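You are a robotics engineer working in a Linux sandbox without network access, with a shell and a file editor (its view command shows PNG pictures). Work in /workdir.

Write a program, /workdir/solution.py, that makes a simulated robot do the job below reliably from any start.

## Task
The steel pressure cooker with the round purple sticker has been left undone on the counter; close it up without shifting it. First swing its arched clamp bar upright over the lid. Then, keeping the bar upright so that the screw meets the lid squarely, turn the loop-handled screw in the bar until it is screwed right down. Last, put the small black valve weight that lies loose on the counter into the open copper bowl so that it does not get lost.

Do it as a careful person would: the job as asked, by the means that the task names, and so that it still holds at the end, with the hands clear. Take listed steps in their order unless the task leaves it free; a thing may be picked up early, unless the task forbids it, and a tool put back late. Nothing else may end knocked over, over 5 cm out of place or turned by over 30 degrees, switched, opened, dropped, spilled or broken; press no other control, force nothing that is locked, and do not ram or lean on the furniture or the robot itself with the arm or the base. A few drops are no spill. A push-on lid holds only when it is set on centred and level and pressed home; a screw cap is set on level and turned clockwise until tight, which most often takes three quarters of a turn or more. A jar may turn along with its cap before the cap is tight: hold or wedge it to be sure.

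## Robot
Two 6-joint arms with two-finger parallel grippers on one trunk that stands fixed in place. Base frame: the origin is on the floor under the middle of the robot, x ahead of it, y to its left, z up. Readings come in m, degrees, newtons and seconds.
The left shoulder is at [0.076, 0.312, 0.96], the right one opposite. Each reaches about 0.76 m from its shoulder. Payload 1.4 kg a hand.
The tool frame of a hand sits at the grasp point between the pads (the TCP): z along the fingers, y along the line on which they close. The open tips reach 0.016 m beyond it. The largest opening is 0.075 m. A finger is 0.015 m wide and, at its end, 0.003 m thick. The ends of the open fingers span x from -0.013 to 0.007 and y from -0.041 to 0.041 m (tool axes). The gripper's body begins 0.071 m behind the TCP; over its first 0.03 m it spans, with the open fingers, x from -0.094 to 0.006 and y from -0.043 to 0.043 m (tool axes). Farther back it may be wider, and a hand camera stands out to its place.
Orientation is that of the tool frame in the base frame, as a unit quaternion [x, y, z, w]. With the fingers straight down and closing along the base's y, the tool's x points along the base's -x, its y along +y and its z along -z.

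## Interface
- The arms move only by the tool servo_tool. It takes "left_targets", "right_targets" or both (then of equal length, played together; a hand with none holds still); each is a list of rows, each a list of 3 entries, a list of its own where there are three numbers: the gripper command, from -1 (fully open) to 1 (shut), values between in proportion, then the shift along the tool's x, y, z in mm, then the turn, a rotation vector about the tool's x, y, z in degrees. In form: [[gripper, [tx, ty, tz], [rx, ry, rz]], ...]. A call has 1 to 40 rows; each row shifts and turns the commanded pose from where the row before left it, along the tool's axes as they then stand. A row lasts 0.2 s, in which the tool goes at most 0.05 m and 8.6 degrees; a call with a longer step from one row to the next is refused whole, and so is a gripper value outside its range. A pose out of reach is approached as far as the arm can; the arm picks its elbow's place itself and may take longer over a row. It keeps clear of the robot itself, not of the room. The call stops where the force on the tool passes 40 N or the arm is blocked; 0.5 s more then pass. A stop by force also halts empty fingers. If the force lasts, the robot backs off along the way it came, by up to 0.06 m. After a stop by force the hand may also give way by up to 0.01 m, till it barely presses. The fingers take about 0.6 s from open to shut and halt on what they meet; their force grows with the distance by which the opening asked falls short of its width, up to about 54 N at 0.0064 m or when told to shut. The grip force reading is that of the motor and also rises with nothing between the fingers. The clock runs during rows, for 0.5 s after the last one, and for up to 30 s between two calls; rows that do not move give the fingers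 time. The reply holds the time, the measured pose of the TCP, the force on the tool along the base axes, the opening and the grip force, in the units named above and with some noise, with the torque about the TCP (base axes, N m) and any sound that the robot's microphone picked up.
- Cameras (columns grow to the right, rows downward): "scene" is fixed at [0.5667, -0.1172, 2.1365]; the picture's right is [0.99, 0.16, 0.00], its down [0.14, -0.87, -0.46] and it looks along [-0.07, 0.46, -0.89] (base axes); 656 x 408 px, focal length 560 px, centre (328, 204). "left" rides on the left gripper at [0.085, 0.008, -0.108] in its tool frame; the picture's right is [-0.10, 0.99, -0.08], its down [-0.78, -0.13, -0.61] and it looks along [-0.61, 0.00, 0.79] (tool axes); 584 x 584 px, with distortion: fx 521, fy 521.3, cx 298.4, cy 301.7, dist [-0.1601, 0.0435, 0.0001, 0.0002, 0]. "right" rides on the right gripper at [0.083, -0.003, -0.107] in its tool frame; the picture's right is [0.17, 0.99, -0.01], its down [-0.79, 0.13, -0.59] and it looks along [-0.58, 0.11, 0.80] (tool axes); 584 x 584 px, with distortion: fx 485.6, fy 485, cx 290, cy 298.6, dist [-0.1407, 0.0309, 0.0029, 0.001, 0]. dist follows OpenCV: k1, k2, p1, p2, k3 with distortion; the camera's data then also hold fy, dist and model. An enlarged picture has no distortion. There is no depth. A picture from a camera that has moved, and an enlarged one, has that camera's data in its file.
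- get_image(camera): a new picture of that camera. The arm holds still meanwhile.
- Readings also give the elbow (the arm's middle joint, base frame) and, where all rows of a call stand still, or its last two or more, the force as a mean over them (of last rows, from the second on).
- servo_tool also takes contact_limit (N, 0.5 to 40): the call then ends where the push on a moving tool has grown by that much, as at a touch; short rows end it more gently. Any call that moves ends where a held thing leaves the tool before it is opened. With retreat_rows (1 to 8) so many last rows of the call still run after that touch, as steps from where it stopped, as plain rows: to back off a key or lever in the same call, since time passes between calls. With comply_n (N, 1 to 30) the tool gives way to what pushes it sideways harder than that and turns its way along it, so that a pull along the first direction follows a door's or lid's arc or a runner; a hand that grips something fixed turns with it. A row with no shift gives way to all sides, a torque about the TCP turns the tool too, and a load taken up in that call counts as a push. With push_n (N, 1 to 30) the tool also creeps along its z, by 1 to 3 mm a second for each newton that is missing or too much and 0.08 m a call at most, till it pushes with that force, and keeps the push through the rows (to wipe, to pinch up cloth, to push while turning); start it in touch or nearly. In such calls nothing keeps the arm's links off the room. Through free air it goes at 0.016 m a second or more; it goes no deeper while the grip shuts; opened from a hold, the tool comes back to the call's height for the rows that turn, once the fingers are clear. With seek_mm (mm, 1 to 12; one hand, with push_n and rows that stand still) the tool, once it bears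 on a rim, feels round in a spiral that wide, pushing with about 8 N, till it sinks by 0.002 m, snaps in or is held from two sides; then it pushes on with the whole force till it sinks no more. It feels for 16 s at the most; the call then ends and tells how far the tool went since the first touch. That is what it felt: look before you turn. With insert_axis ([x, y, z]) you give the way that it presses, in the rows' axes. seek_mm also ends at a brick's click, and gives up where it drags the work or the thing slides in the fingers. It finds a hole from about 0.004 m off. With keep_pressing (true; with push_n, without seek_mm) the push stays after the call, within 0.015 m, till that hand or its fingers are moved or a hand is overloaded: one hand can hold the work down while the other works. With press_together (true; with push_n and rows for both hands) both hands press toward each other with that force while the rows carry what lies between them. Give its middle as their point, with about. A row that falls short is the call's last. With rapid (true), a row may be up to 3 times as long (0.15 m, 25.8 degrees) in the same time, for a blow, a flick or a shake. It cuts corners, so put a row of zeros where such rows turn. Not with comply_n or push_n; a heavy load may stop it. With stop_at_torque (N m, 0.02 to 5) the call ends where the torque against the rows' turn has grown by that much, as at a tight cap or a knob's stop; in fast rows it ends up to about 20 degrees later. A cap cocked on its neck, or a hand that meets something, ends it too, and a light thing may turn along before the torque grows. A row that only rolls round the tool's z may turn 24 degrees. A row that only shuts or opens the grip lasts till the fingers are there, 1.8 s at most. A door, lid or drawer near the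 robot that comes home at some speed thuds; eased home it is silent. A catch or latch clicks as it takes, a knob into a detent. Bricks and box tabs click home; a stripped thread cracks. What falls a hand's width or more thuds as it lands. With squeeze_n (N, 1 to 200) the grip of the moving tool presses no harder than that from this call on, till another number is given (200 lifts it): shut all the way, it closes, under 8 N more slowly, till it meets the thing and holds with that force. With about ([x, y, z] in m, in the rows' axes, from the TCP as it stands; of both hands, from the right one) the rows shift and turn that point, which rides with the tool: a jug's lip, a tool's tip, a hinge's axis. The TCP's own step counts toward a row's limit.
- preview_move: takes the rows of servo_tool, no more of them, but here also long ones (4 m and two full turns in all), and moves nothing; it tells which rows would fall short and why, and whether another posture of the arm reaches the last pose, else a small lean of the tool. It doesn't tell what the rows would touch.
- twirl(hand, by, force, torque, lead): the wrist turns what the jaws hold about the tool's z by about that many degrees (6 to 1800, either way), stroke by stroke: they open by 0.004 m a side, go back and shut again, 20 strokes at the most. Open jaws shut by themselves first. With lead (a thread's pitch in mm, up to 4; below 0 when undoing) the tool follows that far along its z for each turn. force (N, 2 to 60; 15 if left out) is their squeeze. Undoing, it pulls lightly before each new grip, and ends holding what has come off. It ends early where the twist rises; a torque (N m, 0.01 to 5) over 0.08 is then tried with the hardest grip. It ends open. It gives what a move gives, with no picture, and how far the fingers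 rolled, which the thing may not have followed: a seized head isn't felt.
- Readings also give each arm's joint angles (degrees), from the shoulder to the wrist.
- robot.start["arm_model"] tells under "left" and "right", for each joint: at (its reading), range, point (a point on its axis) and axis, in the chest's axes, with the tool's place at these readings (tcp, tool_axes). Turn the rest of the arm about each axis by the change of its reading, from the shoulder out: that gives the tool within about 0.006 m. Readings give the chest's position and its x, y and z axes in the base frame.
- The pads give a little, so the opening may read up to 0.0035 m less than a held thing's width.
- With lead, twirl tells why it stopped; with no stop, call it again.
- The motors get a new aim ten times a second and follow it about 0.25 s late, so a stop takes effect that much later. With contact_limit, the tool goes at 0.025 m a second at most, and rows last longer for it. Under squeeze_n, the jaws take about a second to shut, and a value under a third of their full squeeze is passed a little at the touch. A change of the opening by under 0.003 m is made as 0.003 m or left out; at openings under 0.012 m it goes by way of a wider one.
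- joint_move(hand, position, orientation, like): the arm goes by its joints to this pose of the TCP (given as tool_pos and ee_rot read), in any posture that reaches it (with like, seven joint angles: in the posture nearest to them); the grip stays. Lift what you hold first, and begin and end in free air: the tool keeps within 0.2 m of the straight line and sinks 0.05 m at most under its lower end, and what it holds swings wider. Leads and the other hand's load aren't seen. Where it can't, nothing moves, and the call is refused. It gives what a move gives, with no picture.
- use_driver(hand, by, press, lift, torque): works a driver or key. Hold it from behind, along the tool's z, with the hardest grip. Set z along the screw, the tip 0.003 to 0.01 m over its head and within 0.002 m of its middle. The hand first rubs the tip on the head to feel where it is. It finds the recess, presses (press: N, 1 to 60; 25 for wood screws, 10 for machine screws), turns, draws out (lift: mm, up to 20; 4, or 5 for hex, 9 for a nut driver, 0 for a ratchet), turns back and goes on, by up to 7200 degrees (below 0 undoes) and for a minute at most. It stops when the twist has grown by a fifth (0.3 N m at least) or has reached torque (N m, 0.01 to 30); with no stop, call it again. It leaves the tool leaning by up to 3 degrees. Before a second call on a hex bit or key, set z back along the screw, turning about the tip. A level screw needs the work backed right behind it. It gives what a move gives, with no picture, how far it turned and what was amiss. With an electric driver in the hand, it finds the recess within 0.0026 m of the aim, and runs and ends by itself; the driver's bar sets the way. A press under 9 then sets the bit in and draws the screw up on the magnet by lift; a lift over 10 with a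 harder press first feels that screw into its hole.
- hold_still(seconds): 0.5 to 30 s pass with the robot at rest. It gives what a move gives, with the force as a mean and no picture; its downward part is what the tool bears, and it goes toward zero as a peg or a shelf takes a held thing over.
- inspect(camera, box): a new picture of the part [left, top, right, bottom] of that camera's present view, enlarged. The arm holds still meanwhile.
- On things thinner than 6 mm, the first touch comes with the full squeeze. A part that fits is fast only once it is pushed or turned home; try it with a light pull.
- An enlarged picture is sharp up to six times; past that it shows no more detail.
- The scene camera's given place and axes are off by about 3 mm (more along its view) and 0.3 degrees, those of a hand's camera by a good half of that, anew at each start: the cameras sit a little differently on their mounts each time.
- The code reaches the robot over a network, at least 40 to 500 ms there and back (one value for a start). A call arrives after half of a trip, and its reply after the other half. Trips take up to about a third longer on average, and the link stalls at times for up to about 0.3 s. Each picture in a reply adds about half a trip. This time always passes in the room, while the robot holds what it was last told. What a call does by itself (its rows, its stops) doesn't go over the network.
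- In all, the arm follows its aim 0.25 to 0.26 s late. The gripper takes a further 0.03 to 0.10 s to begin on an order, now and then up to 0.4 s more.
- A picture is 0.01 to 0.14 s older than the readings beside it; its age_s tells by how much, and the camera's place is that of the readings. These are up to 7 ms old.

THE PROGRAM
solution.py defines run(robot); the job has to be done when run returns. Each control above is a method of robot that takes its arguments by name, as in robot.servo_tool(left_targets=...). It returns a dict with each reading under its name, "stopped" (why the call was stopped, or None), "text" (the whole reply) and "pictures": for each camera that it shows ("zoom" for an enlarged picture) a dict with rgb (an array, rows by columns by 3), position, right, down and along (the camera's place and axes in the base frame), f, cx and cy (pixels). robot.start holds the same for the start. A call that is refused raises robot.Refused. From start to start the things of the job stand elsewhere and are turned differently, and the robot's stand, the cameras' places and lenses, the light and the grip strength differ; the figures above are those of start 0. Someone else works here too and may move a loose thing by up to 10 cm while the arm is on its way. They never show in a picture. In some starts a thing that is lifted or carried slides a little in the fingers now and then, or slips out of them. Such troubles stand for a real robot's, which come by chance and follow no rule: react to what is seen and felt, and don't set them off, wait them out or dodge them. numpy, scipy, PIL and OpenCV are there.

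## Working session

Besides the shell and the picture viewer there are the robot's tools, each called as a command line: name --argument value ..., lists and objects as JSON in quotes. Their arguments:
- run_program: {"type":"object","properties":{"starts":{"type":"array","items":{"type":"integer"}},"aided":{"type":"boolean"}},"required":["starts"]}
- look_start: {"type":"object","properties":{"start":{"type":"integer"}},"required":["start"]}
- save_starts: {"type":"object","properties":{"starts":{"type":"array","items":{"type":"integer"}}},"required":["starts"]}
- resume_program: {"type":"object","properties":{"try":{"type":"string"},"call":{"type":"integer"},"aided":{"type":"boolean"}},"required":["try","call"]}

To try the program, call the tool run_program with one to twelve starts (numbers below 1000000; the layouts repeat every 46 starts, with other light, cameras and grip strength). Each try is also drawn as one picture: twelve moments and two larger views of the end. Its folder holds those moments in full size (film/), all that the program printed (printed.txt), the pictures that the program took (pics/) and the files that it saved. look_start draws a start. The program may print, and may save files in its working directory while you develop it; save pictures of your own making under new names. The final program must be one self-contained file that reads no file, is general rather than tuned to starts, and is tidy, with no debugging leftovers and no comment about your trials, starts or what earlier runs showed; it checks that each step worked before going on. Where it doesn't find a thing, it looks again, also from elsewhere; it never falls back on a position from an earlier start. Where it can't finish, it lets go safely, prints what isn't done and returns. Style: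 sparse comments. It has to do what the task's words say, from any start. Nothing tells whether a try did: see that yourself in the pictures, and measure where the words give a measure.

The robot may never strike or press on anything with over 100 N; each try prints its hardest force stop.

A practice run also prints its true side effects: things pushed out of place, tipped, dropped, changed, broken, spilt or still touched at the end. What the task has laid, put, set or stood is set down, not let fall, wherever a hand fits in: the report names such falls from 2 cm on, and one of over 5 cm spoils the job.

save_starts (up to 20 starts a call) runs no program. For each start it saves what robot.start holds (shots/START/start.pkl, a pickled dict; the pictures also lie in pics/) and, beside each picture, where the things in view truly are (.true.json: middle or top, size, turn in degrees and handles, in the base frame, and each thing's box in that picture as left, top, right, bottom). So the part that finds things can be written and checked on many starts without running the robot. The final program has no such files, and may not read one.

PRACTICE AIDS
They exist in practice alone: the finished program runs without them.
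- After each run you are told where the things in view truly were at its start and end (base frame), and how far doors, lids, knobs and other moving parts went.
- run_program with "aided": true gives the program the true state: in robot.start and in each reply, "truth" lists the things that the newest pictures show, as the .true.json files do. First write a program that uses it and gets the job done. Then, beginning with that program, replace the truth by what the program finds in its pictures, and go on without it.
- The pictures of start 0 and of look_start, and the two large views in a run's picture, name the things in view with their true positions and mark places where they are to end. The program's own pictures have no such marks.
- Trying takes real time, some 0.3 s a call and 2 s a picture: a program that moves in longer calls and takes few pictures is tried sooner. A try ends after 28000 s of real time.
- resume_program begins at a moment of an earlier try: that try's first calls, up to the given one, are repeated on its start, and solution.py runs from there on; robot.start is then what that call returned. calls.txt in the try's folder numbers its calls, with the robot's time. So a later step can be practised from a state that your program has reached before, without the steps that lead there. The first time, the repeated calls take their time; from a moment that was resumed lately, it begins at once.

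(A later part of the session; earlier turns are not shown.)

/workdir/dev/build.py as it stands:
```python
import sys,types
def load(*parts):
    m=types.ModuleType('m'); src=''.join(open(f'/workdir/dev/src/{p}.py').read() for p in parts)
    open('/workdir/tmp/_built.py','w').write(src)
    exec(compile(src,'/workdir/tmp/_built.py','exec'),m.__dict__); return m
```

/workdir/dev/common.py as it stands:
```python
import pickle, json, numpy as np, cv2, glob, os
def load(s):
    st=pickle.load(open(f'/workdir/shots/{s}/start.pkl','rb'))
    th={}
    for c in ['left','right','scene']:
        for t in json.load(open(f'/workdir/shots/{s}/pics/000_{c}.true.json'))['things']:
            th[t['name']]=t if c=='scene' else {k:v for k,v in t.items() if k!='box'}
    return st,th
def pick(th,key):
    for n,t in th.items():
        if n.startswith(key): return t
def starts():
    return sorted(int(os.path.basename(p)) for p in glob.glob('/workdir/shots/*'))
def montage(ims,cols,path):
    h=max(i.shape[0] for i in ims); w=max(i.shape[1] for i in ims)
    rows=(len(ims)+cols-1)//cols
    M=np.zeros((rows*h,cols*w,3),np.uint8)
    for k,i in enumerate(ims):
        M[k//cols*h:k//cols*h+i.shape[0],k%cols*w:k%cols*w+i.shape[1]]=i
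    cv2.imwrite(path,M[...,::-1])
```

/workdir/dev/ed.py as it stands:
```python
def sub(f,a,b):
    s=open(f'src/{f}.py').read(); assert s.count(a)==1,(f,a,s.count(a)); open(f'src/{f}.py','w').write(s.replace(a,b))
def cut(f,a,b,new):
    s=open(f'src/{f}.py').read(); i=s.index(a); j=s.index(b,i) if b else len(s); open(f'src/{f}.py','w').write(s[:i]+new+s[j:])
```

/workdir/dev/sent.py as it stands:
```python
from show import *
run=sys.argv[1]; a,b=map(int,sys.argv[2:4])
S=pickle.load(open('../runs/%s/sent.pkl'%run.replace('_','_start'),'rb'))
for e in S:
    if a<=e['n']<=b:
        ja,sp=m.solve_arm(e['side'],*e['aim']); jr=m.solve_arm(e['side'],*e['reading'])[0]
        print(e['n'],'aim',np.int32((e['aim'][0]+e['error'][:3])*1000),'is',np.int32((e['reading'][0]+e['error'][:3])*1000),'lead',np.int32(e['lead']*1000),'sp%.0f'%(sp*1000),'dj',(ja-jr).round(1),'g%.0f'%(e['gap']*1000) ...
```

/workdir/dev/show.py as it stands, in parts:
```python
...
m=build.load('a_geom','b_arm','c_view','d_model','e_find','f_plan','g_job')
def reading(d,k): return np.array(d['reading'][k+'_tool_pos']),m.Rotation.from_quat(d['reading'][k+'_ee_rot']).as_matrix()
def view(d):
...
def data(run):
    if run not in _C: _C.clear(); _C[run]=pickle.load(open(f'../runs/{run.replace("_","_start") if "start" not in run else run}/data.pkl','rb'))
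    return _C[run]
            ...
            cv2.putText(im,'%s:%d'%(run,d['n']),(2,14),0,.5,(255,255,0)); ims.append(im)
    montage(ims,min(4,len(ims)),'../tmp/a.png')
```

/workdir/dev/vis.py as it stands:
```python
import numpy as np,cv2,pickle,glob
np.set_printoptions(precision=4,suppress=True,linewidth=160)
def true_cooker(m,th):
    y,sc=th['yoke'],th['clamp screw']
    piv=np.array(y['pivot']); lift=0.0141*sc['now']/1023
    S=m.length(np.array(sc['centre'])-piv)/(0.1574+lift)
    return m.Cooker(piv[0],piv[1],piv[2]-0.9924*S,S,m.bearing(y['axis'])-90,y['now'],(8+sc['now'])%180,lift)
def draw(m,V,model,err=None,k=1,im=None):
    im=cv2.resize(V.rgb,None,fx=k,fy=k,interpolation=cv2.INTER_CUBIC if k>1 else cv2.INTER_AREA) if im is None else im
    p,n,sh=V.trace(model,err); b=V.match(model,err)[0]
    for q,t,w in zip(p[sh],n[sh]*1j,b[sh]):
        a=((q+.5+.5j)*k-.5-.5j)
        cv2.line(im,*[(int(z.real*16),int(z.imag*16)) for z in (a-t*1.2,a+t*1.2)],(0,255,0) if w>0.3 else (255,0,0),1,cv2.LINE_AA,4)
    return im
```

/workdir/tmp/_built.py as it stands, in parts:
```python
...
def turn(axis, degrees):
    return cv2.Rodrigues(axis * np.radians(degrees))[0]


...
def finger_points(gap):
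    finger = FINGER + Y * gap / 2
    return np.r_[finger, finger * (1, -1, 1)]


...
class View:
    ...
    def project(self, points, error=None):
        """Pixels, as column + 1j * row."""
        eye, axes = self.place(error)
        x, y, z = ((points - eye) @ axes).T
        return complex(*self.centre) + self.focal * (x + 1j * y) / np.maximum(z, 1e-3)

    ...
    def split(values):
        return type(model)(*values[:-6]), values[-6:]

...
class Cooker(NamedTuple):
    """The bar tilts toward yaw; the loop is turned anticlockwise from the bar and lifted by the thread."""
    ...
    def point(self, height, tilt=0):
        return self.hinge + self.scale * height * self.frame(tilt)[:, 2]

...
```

run_program --starts '[23,19,42,2,22,51,13,45,16,17,36,35]' --aided true

```text
start 23: the program ran to its end; ended at 386 s after 265 calls; force stops 0; side effects: pressure cooker valve weight was let fall 3 cm into its place; picture: runs/018_start23/film.png
truly, at the start (base frame, m): yoke of the sixth steel pressure cooker from the l middle [0.616, -0.101, 1.053], turned to 70.0 degrees (shut 0.0, open 70.0); clamp screw of the sixth steel pressure cooker fro middle [0.537, -0.106, 1.081], turned to 1023.1 degrees (shut 0.0, open 1080.0); pressure cooker valve weight middle [0.751, 0.052, 0.935], turned 167.0 degrees; copper weighing bowl middle [0.792, 0.263, 0.951], turned -48.0 degrees; clamp spindle of the sixth steel pressure cooker f middle [0.588, -0.103, 1.063], slid to 0.0147 (shut 0.0, open 0.017); right stock cupboard door middle [0.515, -0.327, 0.521], turned to 0.0 degrees (shut 0.0, open 108.0); left stock cupboard door middle [0.563, 0.135, 0.521], turned to 0.0 degrees (shut 0.0, open 108.0)
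truly, at the end (base frame, m): yoke of the sixth steel pressure cooker from the l middle [0.706, -0.094, 1.114], turned to 0.0 degrees (shut 0.0, open 70.0); clamp screw of the sixth steel pressure cooker fro middle [0.706, -0.094, 1.184], turned to 0.0 degrees (shut 0.0, open 1080.0); pressure cooker valve weight middle [0.823, 0.262, 0.937], turned 10.0 degrees; copper weighing bowl middle [0.792, 0.263, 0.951], turned -49.0 degrees
truly, parts that move: yoke of the sixth steel pressure cooker from the l turns from 0 (shut) to 70 (open) degrees: 70 at the start, -0 to 70 on the way, 0 at the end; clamp screw of the sixth steel pressure cooker fro turns from 0 (shut) to 1080 (open) degrees: 1023.1 at the start, -0 to 1023.1 on the way, 0 at the end; clamp spindle of the sixth steel pressure cooker f slides from 0 (shut) to 17 (open) mm: 14.7 at the start, 0 to 14.7 on the way, -0 at the end; right stock cupboard door turns from 0 (shut) to 108 (open) degrees: 0 at the start, 0 to 0 on the way, 0 at the end; left stock cupboard door turns from 0 (shut) to 108 (open) degrees: 0 at the start, 0 to 0 on the way, 0 at the end; counter kettle bail turns from 0 (shut) to 70 (open) degrees: 0 at the start, 0 to 0 on the way, 0 at the end; shop scale tare button slides from 0 (shut) to 2 (open) mm: -0 at the start, -0 to -0 on the way, -0 at the end; card reader enter key slides from 0 (shut) to 2 (open) mm: -0 at the start, -0 to -0 on the way, -0 at the end
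Done: the cooker is closed and the valve weight is in the bowl.
END 0/0/3mm/-3 cpu 115

start 19: the program ran to its end; ended at 574 s after 318 calls; force stops 0; side effects: none; picture: runs/018_start19/film.png
truly, at the start (base frame, m): yoke of the sixth steel pressure cooker from the l middle [0.595, -0.06, 1.059], turned to 70.0 degrees (shut 0.0, open 70.0); clamp screw of the sixth steel pressure cooker fro middle [0.517, -0.063, 1.088], turned to 1023.1 degrees (shut 0.0, open 1080.0); pressure cooker valve weight middle [0.753, 0.107, 0.943], turned 4.0 degrees; copper weighing bowl middle [0.778, 0.231, 0.958], turned -132.0 degrees; clamp spindle of the sixth steel pressure cooker f middle [0.567, -0.061, 1.07], slid to 0.0146 (shut 0.0, open 0.017); right stock cupboard door middle [0.54, -0.315, 0.533], turned to 0.0 degrees (shut 0.0, open 108.0); gift card middle [0.506, 0.676, 0.933], turned -5.0 degrees; left stock cupboard door middle [0.5, 0.144, 0.533], turned to 0.0 degrees (shut 0.0, open 108.0)
truly, at the end (base frame, m): yoke of the sixth steel pressure cooker from the l middle [0.683, -0.055, 1.121], turned to 0.0 degrees (shut 0.0, open 70.0); clamp screw of the sixth steel pressure cooker fro middle [0.683, -0.055, 1.189], turned to 0.0 degrees (shut 0.0, open 1080.0); pressure cooker valve weight middle [0.802, 0.252, 0.945], turned -135.0 degrees; copper weighing bowl middle [0.776, 0.23, 0.959], turned -133.0 degrees; gift card middle [0.506, 0.676, 0.933], turned -5.0 degrees; clamp spindle of the sixth steel pressure cooker f middle [0.683, -0.055, 1.135], slid to -0.0 (shut 0.0, open 0.017)
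truly, parts that move: yoke of the sixth steel pressure cooker from the l turns from 0 (shut) to 70 (open) degrees: 70 at the start, -0 to 70 on the way, 0 at the end; clamp screw of the sixth steel pressure cooker fro turns from 0 (shut) to 1080 (open) degrees: 1023.1 at the start, -0 to 1023.1 on the way, 0 at the end; clamp spindle of the sixth steel pressure cooker f slides from 0 (shut) to 17 (open) mm: 14.6 at the start, 0 to 14.6 on the way, -0 at the end; right stock cupboard door turns from 0 (shut) to 108 (open) degrees: 0 at the start, 0 to 0 on the way, 0 at the end; left stock cupboard door turns from 0 (shut) to 108 (open) degrees: 0 at the start, 0 to 0 on the way, 0 at the end; shop scale tare button slides from 0 (shut) to 2 (open) mm: -0 at the start, -0 to -0 on the way, -0 at the end; card reader enter key slides from 0 (shut) to 2 (open) mm: -0 at the start, -0 to -0 on the way, -0 at the end; card reader five key slides from 0 (shut) to 2 (open) mm: -0 at the start, -0 to -0 on the way, -0 at the end
Trouble: the weight is not where it was
Trouble: the weight is not where it was
Trouble: the weight is not where it was
Trouble: neither arm can safely get at the work
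Not done: the cooker is closed, but the valve weight is not in the bowl.
END 0/0/2mm/-2 cpu 157

start 42: the program ran to its end; ended at 390 s after 264 calls; force stops 0; side effects: none; picture: runs/018_start42/film.png
truly, at the start (base frame, m): yoke of the sixth steel pressure cooker from the l middle [0.629, 0.33, 1.091], turned to 70.0 degrees (shut 0.0, open 70.0); clamp screw of the sixth steel pressure cooker fro middle [0.548, 0.341, 1.121], turned to 1023.1 degrees (shut 0.0, open 1080.0); pressure cooker valve weight middle [0.751, 0.469, 0.968], turned 86.0 degrees; copper weighing bowl middle [0.549, 0.687, 0.985], turned 59.0 degrees; clamp spindle of the sixth steel pressure cooker f middle [0.6, 0.334, 1.101], slid to 0.0153 (shut 0.0, open 0.018); left stock cupboard door middle [0.447, 0.388, 0.539], turned to 0.0 degrees (shut 0.0, open 108.0); steel pressure cooker middle [0.719, 0.317, 1.034], turned -98.0 degrees
truly, at the end (base frame, m): yoke of the sixth steel pressure cooker from the l middle [0.724, 0.322, 1.155], turned to 0.0 degrees (shut 0.0, open 70.0); clamp screw of the sixth steel pressure cooker fro middle [0.724, 0.322, 1.227], turned to 0.0 degrees (shut 0.0, open 1080.0); pressure cooker valve weight middle [0.553, 0.697, 0.971], turned 96.0 degrees; copper weighing bowl middle [0.548, 0.686, 0.985], turned 59.0 degrees
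truly, parts that move: yoke of the sixth steel pressure cooker from the l turns from 0 (shut) to 70 (open) degrees: 70 at the start, -0 to 70 on the way, 0 at the end; clamp screw of the sixth steel pressure cooker fro turns from 0 (shut) to 1080 (open) degrees: 1023.1 at the start, -0 to 1023.1 on the way, 0 at the end; clamp spindle of the sixth steel pressure cooker f slides from 0 (shut) to 18 (open) mm: 15.3 at the start, 0 to 15.3 on the way, -0 at the end; left stock cupboard door turns from 0 (shut) to 108 (open) degrees: 0 at the start, 0 to 0 on the way, 0 at the end; counter kettle bail turns from 0 (shut) to 70 (open) degrees: 0 at the start, 0 to 0 on the way, 0 at the end; shop scale tare button slides from 0 (shut) to 2 (open) mm: -0 at the start, -0 to -0 on the way, -0 at the end; card reader enter key slides from 0 (shut) to 2 (open) mm: -0 at the start, -0 to -0 on the way, -0 at the end; card reader five key slides from 0 (shut) to 2 (open) mm: -0 at the start, -0 to -0 on the way, -0 at the end
Done: the cooker is closed and the valve weight is in the bowl.
END 0/0/7mm/-6 cpu 117

start 2: the program ran to its end; ended at 432 s after 292 calls; force stops 0; side effects: none; picture: runs/018_start2/film.png
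truly, at the start (base frame, m): yoke of the sixth steel pressure cooker from the l middle [0.618, -0.019, 0.979], turned to 70.0 degrees (shut 0.0, open 70.0); clamp screw of the sixth steel pressure cooker fro middle [0.556, -0.058, 1.006], turned to 1023.1 degrees (shut 0.0, open 1080.0); pressure cooker valve weight middle [0.741, 0.152, 0.87], turned -169.0 degrees; copper weighing bowl middle [0.802, 0.301, 0.885], turned 130.0 degrees; clamp spindle of the sixth steel pressure cooker f middle [0.596, -0.033, 0.989], slid to 0.0137 (shut 0.0, open 0.016); steel pressure cooker middle [0.688, 0.024, 0.928], turned -58.0 degrees; pressure cooker lid middle [0.688, 0.024, 1.014], turned -58.0 degrees; left stock cupboard door middle [0.533, 0.212, 0.486], turned to 0.0 degrees (shut 0.0, open 108.0); gift card middle [0.531, 0.711, 0.861], turned -4.0 degrees; coin middle [0.717, 0.599, 0.862], turned -84.0 degrees; right stock cupboard door middle [0.576, -0.217, 0.486], turned to 0.0 degrees (shut 0.0, open 108.0)
truly, at the end (base frame, m): yoke of the sixth steel pressure cooker from the l middle [0.688, 0.021, 1.036], turned to 0.0 degrees (shut 0.0, open 70.0); clamp screw of the sixth steel pressure cooker fro middle [0.688, 0.021, 1.101], turned to -0.0 degrees (shut 0.0, open 1080.0); pressure cooker valve weight middle [0.828, 0.317, 0.871], turned 74.0 degrees; copper weighing bowl middle [0.801, 0.301, 0.885], turned 132.0 degrees
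truly, parts that move: yoke of the sixth steel pressure cooker from the l turns from 0 (shut) to 70 (open) degrees: 70 at the start, -0 to 70 on the way, 0 at the end; clamp screw of the sixth steel pressure cooker fro turns from 0 (shut) to 1080 (open) degrees: 1023.1 at the start, -0 to 1023.1 on the way, -0 at the end; clamp spindle of the sixth steel pressure cooker f slides from 0 (shut) to 16 (open) mm: 13.7 at the start, 0 to 13.7 on the way, -0 at the end; left stock cupboard door turns from 0 (shut) to 108 (open) degrees: 0 at the start, 0 to 0 on the way, 0 at the end; right stock cupboard door turns from 0 (shut) to 108 (open) degrees: 0 at the start, 0 to 0 on the way, 0 at the end; shop scale tare button slides from 0 (shut) to 2 (open) mm: -0 at the start, -0 to -0 on the way, -0 at the end; card reader enter key slides from 0 (shut) to 2 (open) mm: -0 at the start, -0 to -0 on the way, -0 at the end; card reader five key slides from 0 (shut) to 2 (open) mm: -0 at the start, -0 to -0 on the way, -0 at the end
Trouble: stopped in row 5 (left hand): the held thing left the tool; the commanded pose is now the measured one
Trouble: neither arm can safely get at the work
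Done: the cooker is closed and the valve weight is in the bowl.
END 0/0/3mm/3 cpu 146

start 22: the program ran to its end; ended at 408 s after 266 calls; force stops 0; side effects: none; picture: runs/018_start22/film.png
truly, at the start (base frame, m): yoke of the sixth steel pressure cooker from the l middle [0.52, -0.2, 1.099], turned to 70.0 degrees (shut 0.0, open 70.0); clamp screw of the sixth steel pressure cooker fro middle [0.444, -0.17, 1.129], turned to 1023.1 degrees (shut 0.0, open 1080.0); pressure cooker valve weight middle [0.656, -0.041, 0.976], turned -24.0 degrees; copper weighing bowl middle [0.669, 0.109, 0.993], turned -160.0 degrees; gift card middle [0.431, 0.531, 0.966], turned -6.0 degrees; clamp spindle of the sixth steel pressure cooker f middle [0.493, -0.189, 1.109], slid to 0.0153 (shut 0.0, open 0.018); top left unit drawer middle [0.588, 0.554, 0.835], slid to 0.0 (shut 0.0, open 0.512); steel pressure cooker middle [0.606, -0.234, 1.041], turned -112.0 degrees; pressure cooker lid middle [0.606, -0.234, 1.138], turned -112.0 degrees
truly, at the end (base frame, m): yoke of the sixth steel pressure cooker from the l middle [0.608, -0.231, 1.163], turned to 0.0 degrees (shut 0.0, open 70.0); clamp screw of the sixth steel pressure cooker fro middle [0.608, -0.231, 1.235], turned to -0.0 degrees (shut 0.0, open 1080.0); pressure cooker valve weight middle [0.672, 0.108, 0.978], turned -10.0 degrees; copper weighing bowl middle [0.667, 0.11, 0.993], turned -158.0 degrees; clamp spindle of the sixth steel pressure cooker f middle [0.608, -0.231, 1.178], slid to -0.0 (shut 0.0, open 0.018); pressure cooker lid middle [0.608, -0.231, 1.138], turned -116.0 degrees; steel pressure cooker middle [0.608, -0.231, 1.041], turned -116.0 degrees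; gift card middle [0.431, 0.531, 0.966], turned -6.0 degrees; coin middle [0.636, 0.401, 0.967], turned -86.0 degrees
truly, parts that move: yoke of the sixth steel pressure cooker from the l turns from 0 (shut) to 70 (open) degrees: 70 at the start, -0 to 70 on the way, 0 at the end; clamp screw of the sixth steel pressure cooker fro turns from 0 (shut) to 1080 (open) degrees: 1023.1 at the start, -0 to 1023.1 on the way, -0 at the end; clamp spindle of the sixth steel pressure cooker f slides from 0 (shut) to 18 (open) mm: 15.3 at the start, 0 to 15.3 on the way, -0 at the end; top left unit drawer slides from 0 (shut) to 512 (open) mm: 0 at the start, 0 to 0 on the way, 0 at the end; counter kettle bail turns from 0 (shut) to 70 (open) degrees: -0 at the start, -0 to -0 on the way, -0 at the end; shop scale tare button slides from 0 (shut) to 2 (open) mm: -0 at the start, -0 to -0 on the way, -0 at the end
Done: the cooker is closed and the valve weight is in the bowl.
END 0/0/4mm/-4 cpu 118

start 51: the program ran to its end; ended at 374 s after 183 calls; force stops 0; side effects: none; picture: runs/018_start51/film.png
truly, at the start (base frame, m): yoke of the sixth steel pressure cooker from the l middle [0.517, -0.103, 0.936], turned to 70.0 degrees (shut 0.0, open 70.0); clamp screw of the sixth steel pressure cooker fro middle [0.449, -0.085, 0.961], turned to 1023.1 degrees (shut 0.0, open 1080.0); pressure cooker valve weight middle [0.675, -0.04, 0.831], turned 11.0 degrees; copper weighing bowl middle [0.621, 0.11, 0.845], turned -34.0 degrees; clamp spindle of the sixth steel pressure cooker f middle [0.493, -0.097, 0.945], slid to 0.0131 (shut 0.0, open 0.015); gift card middle [0.473, 0.542, 0.823], turned -8.0 degrees; steel pressure cooker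 middle [0.593, -0.123, 0.887], turned -105.0 degrees; pressure cooker lid middle [0.593, -0.123, 0.969], turned -105.0 degrees; coin middle [0.644, 0.423, 0.823], turned 92.0 degrees; coin middle [0.68, 0.429, 0.823], turned -88.0 degrees; card reader enter key middle [0.669, 0.469, 0.845], slid to -0.0 (shut 0.0, open 0.002); top left unit drawer middle [0.608, 0.556, 0.711], slid to 0.0 (shut 0.0, open 0.437); ink pad middle [0.776, -0.424, 0.829], turned -88.0 degrees; card reader middle [0.733, 0.496, 0.847], turned -80.0 degrees; right stock cupboard door middle [0.459, -0.347, 0.463], turned to 0.0 degrees (shut 0.0, open 108.0); shop scale tare button middle [0.833, 0.195, 0.881], slid to -0.0 (shut 0.0, open 0.002)
truly, at the end (base frame, m): yoke of the sixth steel pressure cooker from the l middle [0.596, -0.12, 0.99], turned to 0.0 degrees (shut 0.0, open 70.0); clamp screw of the sixth steel pressure cooker fro middle [0.596, -0.12, 1.059], turned to 538.8 degrees (shut 0.0, open 1080.0); copper weighing bowl middle [0.621, 0.11, 0.845], turned -34.0 degrees; clamp spindle of the sixth steel pressure cooker f middle [0.596, -0.12, 1.011], slid to 0.0069 (shut 0.0, open 0.015); pressure cooker lid middle [0.594, -0.118, 0.969], turned -109.0 degrees
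truly, parts that move: yoke of the sixth steel pressure cooker from the l turns from 0 (shut) to 70 (open) degrees: 70 at the start, -0 to 70 on the way, 0 at the end; clamp screw of the sixth steel pressure cooker fro turns from 0 (shut) to 1080 (open) degrees: 1023.1 at the start, 538.8 to 1023.1 on the way, 538.8 at the end; clamp spindle of the sixth steel pressure cooker f slides from 0 (shut) to 15 (open) mm: 13.1 at the start, 6.9 to 13.1 on the way, 6.9 at the end; card reader enter key slides from 0 (shut) to 2 (open) mm: -0 at the start, -0 to -0 on the way, -0 at the end; top left unit drawer slides from 0 (shut) to 437 (open) mm: 0 at the start, 0 to 0 on the way, 0 at the end; right stock cupboard door turns from 0 (shut) to 108 (open) degrees: 0 at the start, 0 to 0 on the way, 0 at the end; shop scale tare button slides from 0 (shut) to 2 (open) mm: -0 at the start, -0 to -0 on the way, -0 at the end; counter kettle bail turns from 0 (shut) to 70 (open) degrees: 0 at the start, 0 to 0 on the way, 0 at the end
Trouble: the cooker is not where it was
Trouble: the weight is not where it was
Trouble: the weight is not where it was
Trouble: the weight is not where it was
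Trouble: the weight is not where it was
Not done: the cooker is closed, but the valve weight is not in the bowl.
END 0/539/4mm/-4 cpu 120

start 13: the program ran to its end; ended at 419 s after 252 calls; force stops 0; side effects: pressure cooker valve weight was let fall 3 cm into its place; picture: runs/018_start13/film.png
truly, at the start (base frame, m): yoke of the sixth steel pressure cooker from the l middle [0.617, 0.003, 1.076], turned to 70.0 degrees (shut 0.0, open 70.0); clamp screw of the sixth steel pressure cooker fro middle [0.544, 0.04, 1.106], turned to 1023.1 degrees (shut 0.0, open 1080.0); pressure cooker valve weight middle [0.675, 0.193, 0.955], turned 34.0 degrees; copper weighing bowl middle [0.766, 0.351, 0.972], turned -43.0 degrees; right stock cupboard door middle [0.557, -0.304, 0.532], turned to 0.0 degrees (shut 0.0, open 108.0); steel pressure cooker middle [0.697, -0.037, 1.02], turned -117.0 degrees; clamp spindle of the sixth steel pressure cooker f middle [0.591, 0.016, 1.087], slid to 0.0151 (shut 0.0, open 0.018); left stock cupboard door middle [0.509, 0.17, 0.532], turned to 0.0 degrees (shut 0.0, open 108.0)
truly, at the end (base frame, m): yoke of the sixth steel pressure cooker from the l middle [0.697, -0.038, 1.139], turned to 0.0 degrees (shut 0.0, open 70.0); clamp screw of the sixth steel pressure cooker fro middle [0.697, -0.038, 1.224], turned to 909.3 degrees (shut 0.0, open 1080.0); pressure cooker valve weight middle [0.795, 0.366, 0.957], turned 168.0 degrees; copper weighing bowl middle [0.765, 0.352, 0.972], turned -43.0 degrees
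truly, parts that move: yoke of the sixth steel pressure cooker from the l turns from 0 (shut) to 70 (open) degrees: 70 at the start, -0 to 70 on the way, 0 at the end; clamp screw of the sixth steel pressure cooker fro turns from 0 (shut) to 1080 (open) degrees: 1023.1 at the start, 909.3 to 1023.1 on the way, 909.3 at the end; right stock cupboard door turns from 0 (shut) to 108 (open) degrees: 0 at the start, 0 to 0 on the way, 0 at the end; clamp spindle of the sixth steel pressure cooker f slides from 0 (shut) to 18 (open) mm: 15.1 at the start, 13.4 to 15.1 on the way, 13.4 at the end; left stock cupboard door turns from 0 (shut) to 108 (open) degrees: 0 at the start, 0 to 0 on the way, 0 at the end; counter kettle bail turns from 0 (shut) to 70 (open) degrees: -0 at the start, -0 to -0 on the way, -0 at the end; shop scale tare button slides from 0 (shut) to 2 (open) mm: -0 at the start, -0 to -0 on the way, -0 at the end; top left unit drawer slides from 0 (shut) to 504 (open) mm: 0 at the start, 0 to 0 on the way, 0 at the end
Done: the cooker is closed and the valve weight is in the bowl.
END 0/909/1mm/0 cpu 107

start 45: the program ran to its end; ended at 351 s after 238 calls; force stops 0; side effects: pressure cooker valve weight was let fall 3 cm into its place; picture: runs/018_start45/film.png
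truly, at the start (base frame, m): yoke of the sixth steel pressure cooker from the l middle [0.577, -0.034, 1.05], turned to 70.0 degrees (shut 0.0, open 70.0); clamp screw of the sixth steel pressure cooker fro middle [0.5, -0.02, 1.078], turned to 1023.1 degrees (shut 0.0, open 1080.0); pressure cooker valve weight middle [0.629, 0.192, 0.932], turned -124.0 degrees; copper weighing bowl middle [0.804, 0.123, 0.948], turned -99.0 degrees; clamp spindle of the sixth steel pressure cooker f middle [0.55, -0.029, 1.06], slid to 0.0146 (shut 0.0, open 0.017); right stock cupboard door middle [0.498, -0.294, 0.521], turned to 0.0 degrees (shut 0.0, open 108.0); left stock cupboard door middle [0.495, 0.168, 0.521], turned to 0.0 degrees (shut 0.0, open 108.0); steel pressure cooker middle [0.663, -0.05, 0.995], turned -101.0 degrees
truly, at the end (base frame, m): yoke of the sixth steel pressure cooker from the l middle [0.667, -0.049, 1.111], turned to 0.0 degrees (shut 0.0, open 70.0); clamp screw of the sixth steel pressure cooker fro middle [0.667, -0.049, 1.18], turned to 0.0 degrees (shut 0.0, open 1080.0); pressure cooker valve weight middle [0.773, 0.122, 0.934], turned -117.0 degrees; copper weighing bowl middle [0.804, 0.123, 0.948], turned -100.0 degrees; clamp spindle of the sixth steel pressure cooker f middle [0.667, -0.049, 1.126], slid to -0.0 (shut 0.0, open 0.017)
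truly, parts that move: yoke of the sixth steel pressure cooker from the l turns from 0 (shut) to 70 (open) degrees: 70 at the start, -0 to 70 on the way, 0 at the end; clamp screw of the sixth steel pressure cooker fro turns from 0 (shut) to 1080 (open) degrees: 1023.1 at the start, -0 to 1023.1 on the way, 0 at the end; clamp spindle of the sixth steel pressure cooker f slides from 0 (shut) to 17 (open) mm: 14.6 at the start, 0 to 14.6 on the way, -0 at the end; right stock cupboard door turns from 0 (shut) to 108 (open) degrees: 0 at the start, 0 to 0 on the way, 0 at the end; left stock cupboard door turns from 0 (shut) to 108 (open) degrees: 0 at the start, 0 to 0 on the way, 0 at the end; shop scale tare button slides from 0 (shut) to 2 (open) mm: -0 at the start, -0 to -0 on the way, -0 at the end; card reader enter key slides from 0 (shut) to 2 (open) mm: -0 at the start, -0 to -0 on the way, -0 at the end
Done: the cooker is closed and the valve weight is in the bowl.
END 0/0/4mm/-3 cpu 102

start 16: the program ran to its end; ended at 360 s after 246 calls; force stops 0; side effects: pressure cooker valve weight was let fall 3 cm into its place; picture: runs/018_start16/film.png
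truly, at the start (base frame, m): yoke of the sixth steel pressure cooker from the l middle [0.532, -0.193, 1.096], turned to 70.0 degrees (shut 0.0, open 70.0); clamp screw of the sixth steel pressure cooker fro middle [0.45, -0.191, 1.126], turned to 1023.1 degrees (shut 0.0, open 1080.0); pressure cooker valve weight middle [0.53, 0.103, 0.974], turned -110.0 degrees; copper weighing bowl middle [0.786, 0.104, 0.99], turned -45.0 degrees; clamp spindle of the sixth steel pressure cooker f middle [0.503, -0.192, 1.107], slid to 0.0153 (shut 0.0, open 0.018); gift card middle [0.595, 0.589, 0.964], turned -17.0 degrees
truly, at the end (base frame, m): yoke of the sixth steel pressure cooker from the l middle [0.624, -0.191, 1.161], turned to 0.0 degrees (shut 0.0, open 70.0); clamp screw of the sixth steel pressure cooker fro middle [0.624, -0.191, 1.233], turned to -0.0 degrees (shut 0.0, open 1080.0); pressure cooker valve weight middle [0.754, 0.117, 0.976], turned -102.0 degrees; copper weighing bowl middle [0.781, 0.106, 0.99], turned -46.0 degrees; pressure cooker lid middle [0.624, -0.191, 1.136], turned -95.0 degrees; clamp spindle of the sixth steel pressure cooker f middle [0.624, -0.191, 1.176], slid to -0.0 (shut 0.0, open 0.018); steel pressure cooker middle [0.624, -0.191, 1.039], turned -95.0 degrees
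truly, parts that move: yoke of the sixth steel pressure cooker from the l turns from 0 (shut) to 70 (open) degrees: 70 at the start, 0 to 70 on the way, 0 at the end; clamp screw of the sixth steel pressure cooker fro turns from 0 (shut) to 1080 (open) degrees: 1023.1 at the start, -0 to 1023.1 on the way, -0 at the end; clamp spindle of the sixth steel pressure cooker f slides from 0 (shut) to 18 (open) mm: 15.3 at the start, 0 to 15.3 on the way, -0 at the end; shop scale tare button slides from 0 (shut) to 2 (open) mm: -0 at the start, -0 to -0 on the way, -0 at the end
Done: the cooker is closed and the valve weight is in the bowl.
END 0/0/4mm/-3 cpu 104

start 17: the program ran to its end; ended at 431 s after 253 calls; force stops 0; side effects: pressure cooker valve weight was let fall 3 cm into its place; picture: runs/018_start17/film.png
truly, at the start (base frame, m): yoke of the sixth steel pressure cooker from the l middle [0.597, -0.068, 0.954], turned to 70.0 degrees (shut 0.0, open 70.0); clamp screw of the sixth steel pressure cooker fro middle [0.528, -0.049, 0.98], turned to 1023.1 degrees (shut 0.0, open 1080.0); pressure cooker valve weight middle [0.693, 0.063, 0.848], turned -151.0 degrees; copper weighing bowl middle [0.803, 0.155, 0.862], turned -43.0 degrees; clamp spindle of the sixth steel pressure cooker f middle [0.572, -0.061, 0.963], slid to 0.0133 (shut 0.0, open 0.015); steel pressure cooker middle [0.673, -0.088, 0.904], turned -105.0 degrees; pressure cooker lid middle [0.673, -0.088, 0.988], turned -105.0 degrees; coin middle [0.78, 0.465, 0.84], turned -93.0 degrees; right stock cupboard door middle [0.518, -0.296, 0.475], turned to 0.0 degrees (shut 0.0, open 108.0)
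truly, at the end (base frame, m): yoke of the sixth steel pressure cooker from the l middle [0.679, -0.084, 1.01], turned to 0.0 degrees (shut 0.0, open 70.0); clamp screw of the sixth steel pressure cooker fro middle [0.679, -0.084, 1.072], turned to 0.0 degrees (shut 0.0, open 1080.0); pressure cooker valve weight middle [0.784, 0.129, 0.849], turned 122.0 degrees; copper weighing bowl middle [0.798, 0.158, 0.862], turned -44.0 degrees
truly, parts that move: yoke of the sixth steel pressure cooker from the l turns from 0 (shut) to 70 (open) degrees: 70 at the start, -0 to 70 on the way, 0 at the end; clamp screw of the sixth steel pressure cooker fro turns from 0 (shut) to 1080 (open) degrees: 1023.1 at the start, -0 to 1023.2 on the way, 0 at the end; clamp spindle of the sixth steel pressure cooker f slides from 0 (shut) to 15 (open) mm: 13.3 at the start, -0 to 13.3 on the way, -0 at the end; right stock cupboard door turns from 0 (shut) to 108 (open) degrees: 0 at the start, 0 to 0 on the way, 0 at the end; shop scale tare button slides from 0 (shut) to 2 (open) mm: -0 at the start, -0 to -0 on the way, -0 at the end; card reader enter key slides from 0 (shut) to 2 (open) mm: -0 at the start, -0 to -0 on the way, -0 at the end; card reader five key slides from 0 (shut) to 2 (open) mm: -0 at the start, -0 to -0 on the way, -0 at the end; card reader cancel key slides from 0 (shut) to 2 (open) mm: -0 at the start, -0 to -0 on the way, -0 at the end
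Trouble: the weight is not where it was
Done: the cooker is closed and the valve weight is in the bowl.
END 0/0/7mm/-7 cpu 114

start 36: the program ran to its end; ended at 367 s after 242 calls; force stops 0; side effects: none; picture: runs/018_start36/film.png
truly, at the start (base frame, m): yoke of the sixth steel pressure cooker from the l middle [0.559, -0.078, 1.049], turned to 70.0 degrees (shut 0.0, open 70.0); clamp screw of the sixth steel pressure cooker fro middle [0.481, -0.085, 1.078], turned to 1023.1 degrees (shut 0.0, open 1080.0); pressure cooker valve weight middle [0.699, 0.141, 0.932], turned -101.0 degrees; copper weighing bowl middle [0.75, 0.253, 0.948], turned 4.0 degrees; clamp spindle of the sixth steel pressure cooker f middle [0.531, -0.081, 1.059], slid to 0.0146 (shut 0.0, open 0.017); right stock cupboard door middle [0.478, -0.301, 0.521], turned to 0.0 degrees (shut 0.0, open 108.0); left stock cupboard door middle [0.513, 0.159, 0.521], turned to 0.0 degrees (shut 0.0, open 108.0); steel pressure cooker middle [0.646, -0.07, 0.994], turned -85.0 degrees; coin middle [0.779, 0.532, 0.923], turned -94.0 degrees
truly, at the end (base frame, m): yoke of the sixth steel pressure cooker from the l middle [0.652, -0.063, 1.11], turned to 0.0 degrees (shut 0.0, open 70.0); clamp screw of the sixth steel pressure cooker fro middle [0.652, -0.063, 1.179], turned to 0.0 degrees (shut 0.0, open 1080.0); pressure cooker valve weight middle [0.754, 0.253, 0.934], turned -95.0 degrees; copper weighing bowl middle [0.743, 0.254, 0.948], turned 2.0 degrees; clamp spindle of the sixth steel pressure cooker f middle [0.652, -0.063, 1.125], slid to -0.0 (shut 0.0, open 0.017); pressure cooker lid middle [0.652, -0.063, 1.086], turned -94.0 degrees
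truly, parts that move: yoke of the sixth steel pressure cooker from the l turns from 0 (shut) to 70 (open) degrees: 70 at the start, -0 to 70 on the way, 0 at the end; clamp screw of the sixth steel pressure cooker fro turns from 0 (shut) to 1080 (open) degrees: 1023.1 at the start, -0 to 1023.1 on the way, 0 at the end; clamp spindle of the sixth steel pressure cooker f slides from 0 (shut) to 17 (open) mm: 14.6 at the start, 0 to 14.6 on the way, -0 at the end; right stock cupboard door turns from 0 (shut) to 108 (open) degrees: 0 at the start, 0 to 0 on the way, 0 at the end; left stock cupboard door turns from 0 (shut) to 108 (open) degrees: 0 at the start, 0 to 0 on the way, 0 at the end; shop scale tare button slides from 0 (shut) to 2 (open) mm: -0 at the start, -0 to -0 on the way, -0 at the end
Done: the cooker is closed and the valve weight is in the bowl.
END 0/0/9mm/-9 cpu 103

start 35: the program ran to its end; ended at 366 s after 243 calls; force stops 0; side effects: none; picture: runs/018_start35/film.png
truly, at the start (base frame, m): yoke of the sixth steel pressure cooker from the l middle [0.591, 0.249, 1.059], turned to 70.0 degrees (shut 0.0, open 70.0); clamp screw of the sixth steel pressure cooker fro middle [0.528, 0.2, 1.088], turned to 1023.1 degrees (shut 0.0, open 1080.0); pressure cooker valve weight middle [0.674, 0.461, 0.941], turned -178.0 degrees; copper weighing bowl middle [0.478, 0.56, 0.957], turned 0.0 degrees; clamp spindle of the sixth steel pressure cooker f middle [0.569, 0.231, 1.069], slid to 0.0148 (shut 0.0, open 0.017)
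truly, at the end (base frame, m): yoke of the sixth steel pressure cooker from the l middle [0.661, 0.302, 1.121], turned to 0.0 degrees (shut 0.0, open 70.0); clamp screw of the sixth steel pressure cooker fro middle [0.661, 0.303, 1.191], turned to -0.0 degrees (shut 0.0, open 1080.0); pressure cooker valve weight middle [0.474, 0.556, 0.943], turned -144.0 degrees; copper weighing bowl middle [0.477, 0.559, 0.957], turned 1.0 degrees; pressure cooker lid middle [0.661, 0.303, 1.097], turned -50.0 degrees
truly, parts that move: yoke of the sixth steel pressure cooker from the l turns from 0 (shut) to 70 (open) degrees: 70 at the start, -0 to 70 on the way, 0 at the end; clamp screw of the sixth steel pressure cooker fro turns from 0 (shut) to 1080 (open) degrees: 1023.1 at the start, -0 to 1023.1 on the way, -0 at the end; clamp spindle of the sixth steel pressure cooker f slides from 0 (shut) to 17 (open) mm: 14.8 at the start, -0 to 14.8 on the way, -0 at the end; shop scale tare button slides from 0 (shut) to 2 (open) mm: -0 at the start, -0 to -0 on the way, -0 at the end
Done: the cooker is closed and the valve weight is in the bowl.
END 0/0/1mm/2 cpu 104
```

```bash
cd /workdir/dev; sed -n '17,45p' ../runs/018_start13/log.txt | cut -c1-110; grep -v "^ *travel\|align" ../runs/018_start51/log.txt | sed -n '14,38p' | cut -c1-120; python3 show.py 018_13:46,52,62,75 018_51:108,112,116,125
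```

```text
 swing_bar 41  
   travel 43  right [25, -45, 109, 50, 90, 0] gap 70.1 
  travel 45  left [32, 24, 90, -44, 105, 53] gap 5.5 
  watch 47 seen -0.0/1021(lift+9) true 0/1022/1mm/0 err [-1, 2, 15] [-9, -16, -9] sup 0.33 
  watch 51 seen 0.0/1021(lift+10) true 0/1022/1mm/0 err [-1, 2, 16] [-9, -15, -12] sup 0.37 
   watch 62 seen -0.1/1020(lift+14) true 0/1020/1mm/0 err [-3, 4, 16] [-14, -17, -12] sup 0.27 
  stroke 70  skew 8 False
  watch 73 seen 0.1/835(lift+10) true 0/1015/1mm/0 err [-3, 4, 14] [-17, -15, -9] sup 0.48 
   watch 84 seen -0.0/834(lift+7) true 0/1014/1mm/0 err [-3, -2, 20] [-17, -15, -24] sup 0.36 
  stroke 92  skew 7 False
  watch 96 seen 0.0/654(lift+3) true 0/1014/1mm/0 err [-4, 5, 14] [-18, -10, -15] sup 0.48 
   watch 107 seen -0.1/834(lift+1) true 0/1014/1mm/0 err [-3, -1, 17] [-16, -11, -28] sup 0.46 
  stroke 115  skew 7 False
  watch 118 seen 0.1/653(lift+3) true 0/1013/1mm/0 err [-1, 4, 11] [-7, -7, -20] sup 0.51 
   watch 129 seen -0.1/653(lift+4) true 0/1013/1mm/0 err [-2, 5, 13] [-12, -7, -23] sup 0.35 
  stroke 137  skew 7 False
  watch 141 seen 0.1/471(lift+4) true 0/1011/1mm/0 err [-5, 7, 11] [-21, -5, -29] sup 0.56 
   watch 152 seen -0.1/469(lift+0) true 0/1010/1mm/0 err [-6, 6, 17] [-21, -7, -27] sup 0.42 
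  stroke 160  skew 7 False
  watch 163 seen 0.1/278(lift+3) true 0/998/1mm/0 err [-3, 7, 12] [-23, -4, -26] sup 0.47 
   watch 174 seen -0.1/278(lift+2) true 0/998/1mm/0 err [-4, 6, 10] [-18, -5, -37] sup 0.42 
  stroke 181  skew 7 False
  watch 184 seen 0.0/98(lift+3) true 0/998/1mm/0 err [-3, 8, 2] [-21, 1, -36] sup 0.41 
   watch 195 seen -0.3/32(lift+9) true -0/934/1mm/0 err [-4, 6, 1] [-28, 6, -39] sup 0.31 
   watch 198 seen -0.4/23(lift+15) true -0/919/1mm/0 err [-5, 7, 1] [-27, 7, -39] sup 0.27 
   watch 201 seen -1.2/10(lift+26) true 0/910/1mm/0 err [-9, 10, -2] [-25, 4, -36] sup 0.38 
   watch 204 seen -1.0/11(lift+28) true -0/910/1mm/0 err [-10, 9, -2] [-20, 1, -34] sup 0.30 
  stroke 206  skew 6 True
  watch 209 seen -1.1/11(lift+22) true 0/909/1mm/0 err [-10, 7, -1] [-25, 2, -36] sup 0.33 
 spot_cooker 41  sup 0.65 [0.595, -0.126, 0.0, 0.921, 164.273, 2.809, 130.701, 0.008] 
 spot_bowl 43  sup 0.65 [0.621, 0.106, 0.829, 0.921, -0.001, -0.015] 
  watch 47 seen 2.7/663(lift+1) true 3/1023/2mm/-1 err [-13, 0, 11] [-7, -28, -7] sup 0.33 
  watch 52 seen 2.8/483(lift+0) true 3/1023/2mm/-1 err [-12, -5, 9] [-1, -33, -8] sup 0.31 
  stroke 61  skew 38 False
  watch 65 seen 0.1/442(lift+1) true 0/980/2mm/-1 err [-15, 1, 15] [-3, -35, -13] sup 0.47 
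   watch 76 seen -0.9/355(lift+12) true -0/895/3mm/-2 err [-11, -5, 10] [-2, -35, -13] sup 0.40 
  stroke 84  skew 37 False
  watch 87 seen -0.9/260(lift+9) true 0/800/3mm/-2 err [-14, -1, 15] [-2, -37, 0] sup 0.53 
   watch 98 seen -1.0/171(lift+24) true -0/712/4mm/-4 err [-12, -5, 10] [-3, -34, 1] sup 0.43 
  stroke 106  skew 36 False
  watch 109 seen -1.0/88(lift+13) true 0/628/4mm/-4 err [-13, -1, 15] [-3, -36, 3] sup 0.51 
   watch 119 seen -0.1/9(lift+22) true -0/545/4mm/-4 err [-14, -5, 10] [3, -31, 3] sup 0.36 
   watch 122 seen -0.6/3(lift+24) true -0/539/4mm/-4 err [-13, -5, 10] [4, -28, 10] sup 0.38 
   watch 125 seen -0.9/2(lift+29) true -0/539/4mm/-4 err [-13, -6, 10] [4, -26, 15] sup 0.38 
  stroke 127  skew 35 True
  watch 130 seen -1.3/-1(lift+42) true 0/539/4mm/-4 err [-12, -4, 10] [4, -29, 16] sup 0.35 
 turn_screw 130  
close_cooker 130  
 spot_bowl 141  sup 0.70 [0.621, 0.106, 0.829, 0.921, -0.003, -0.019] 
 weight_in_bowl 142  False
 spot_weight 144  sup 0.36 [0.641, 0.412, 0.829, 0.921, 179.608, 80.0] true [0.675, -0.04, 0.831] 0 
 plan_fetch 144  left 0 
 plan_fetch 144  right 6234 
  pick 148  left [-11, 32, 95, 6, 89, -1] gap 44.2 FAILED the weight is not where it was
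```

View /workdir/tmp/a.png

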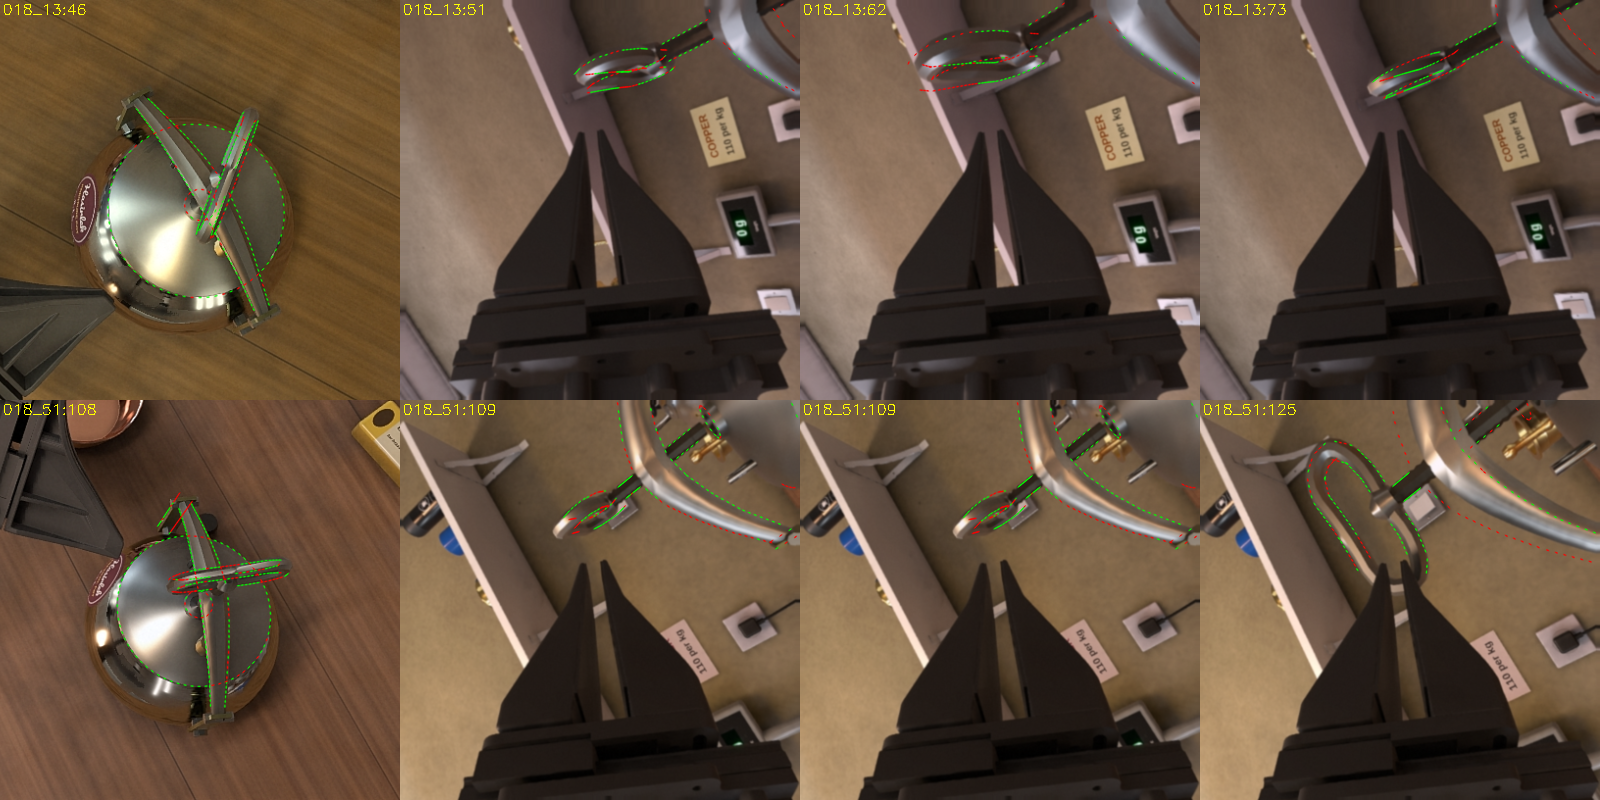

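```bash
cd /workdir/dev; python3 sent.py 018_13 49 61 | cut -c1-90; cat > t26.py <<'E'
from show import *
ims=[]
for a in sys.argv[1:]:
    run,ns=a.split(':'); D=data(run)
    for n in map(int,ns.split(',')):
        i=[k for k,d in enumerate(D) if d['n']>=n and 'after' in d and d['name']!='zoom'][0]; z,d=D[i-1],D[i]; V=view(z); k=d['camera']
        e=D[i+1]['arms'][k][0]; p,R=reading(d,k); p=p+e[:3]; R=m.turn(e[3:],1)@R
        c=m.Cooker(*d['after']); im=draw(m,V,c,None,2)
        for q in V.project(p+m.finger_points(0.0055)@R.T)*2: cv2.circle(im,(int(q.real),int(q.imag)),1,(0,255,255),-1)
        q=V.project((p+c.point(.16))/2)*2; x,y=max(int(q.real)-200,0),max(int(q.imag)-170,0); im=im[y:y+340,x:x+400].copy()
        cv2.putText(im,'%s:%d'%(run,d['n']),(2,14),0,.5,(255,255,0)); ims.append(im)
montage(ims,4,'../tmp/a.png')
E
python3 t26.py 018_13:51,62 018_36:50,60 018_45:50,60 018_17:50 018_42:50
```

```text
49 aim [ 614  -15 1223] is [ 612  -13 1226] lead [ 1 -1 -2] sp89 dj [-0.1  0.8 -0.6 -0.  -
52 aim [ 598  -40 1223] is [ 597  -39 1227] lead [ 2 -1 -2] sp90 dj [ 0.2  0.6  0.1 -0.7  
53 aim [ 610  -49 1222] is [ 607  -46 1225] lead [ 1 -1 -4] sp78 dj [ 0.3  0.9 -0.9  0.1  
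54 aim [ 639  -70 1222] is [ 637  -67 1227] lead [ 2 -2 -3] sp45 dj [ 0.2  0.9 -1.   0.5  
55 aim [ 647  -59 1222] is [ 643  -58 1228] lead [ 2 -2 -4] sp45 dj [-0.1  0.7 -0.4  0.2 -
56 aim [ 651  -45 1220] is [ 649  -48 1220] lead [ 2 -1 -5] sp49 dj [-0.3 -0.2  0.2 -0.   
57 aim [ 651  -27 1225] is [ 654  -30 1219] lead [1 2 0] sp54 dj [-0.2 -0.9  0.6 -0.2 -0.3
58 aim [ 650  -15 1231] is [ 653  -17 1224] lead [-1  3  4] sp58 dj [-0.1 -0.7  0.2 -0.1 -
59 aim [ 654   -8 1232] is [ 657  -10 1223] lead [-2  2  6] sp57 dj [-0.2 -0.8 -0.2  0.1 -
60 aim [ 661   -1 1235] is [ 661   -2 1232] lead [-2  2  8] sp52 dj [-0.1  0.1 -0.6  0.3 -
```

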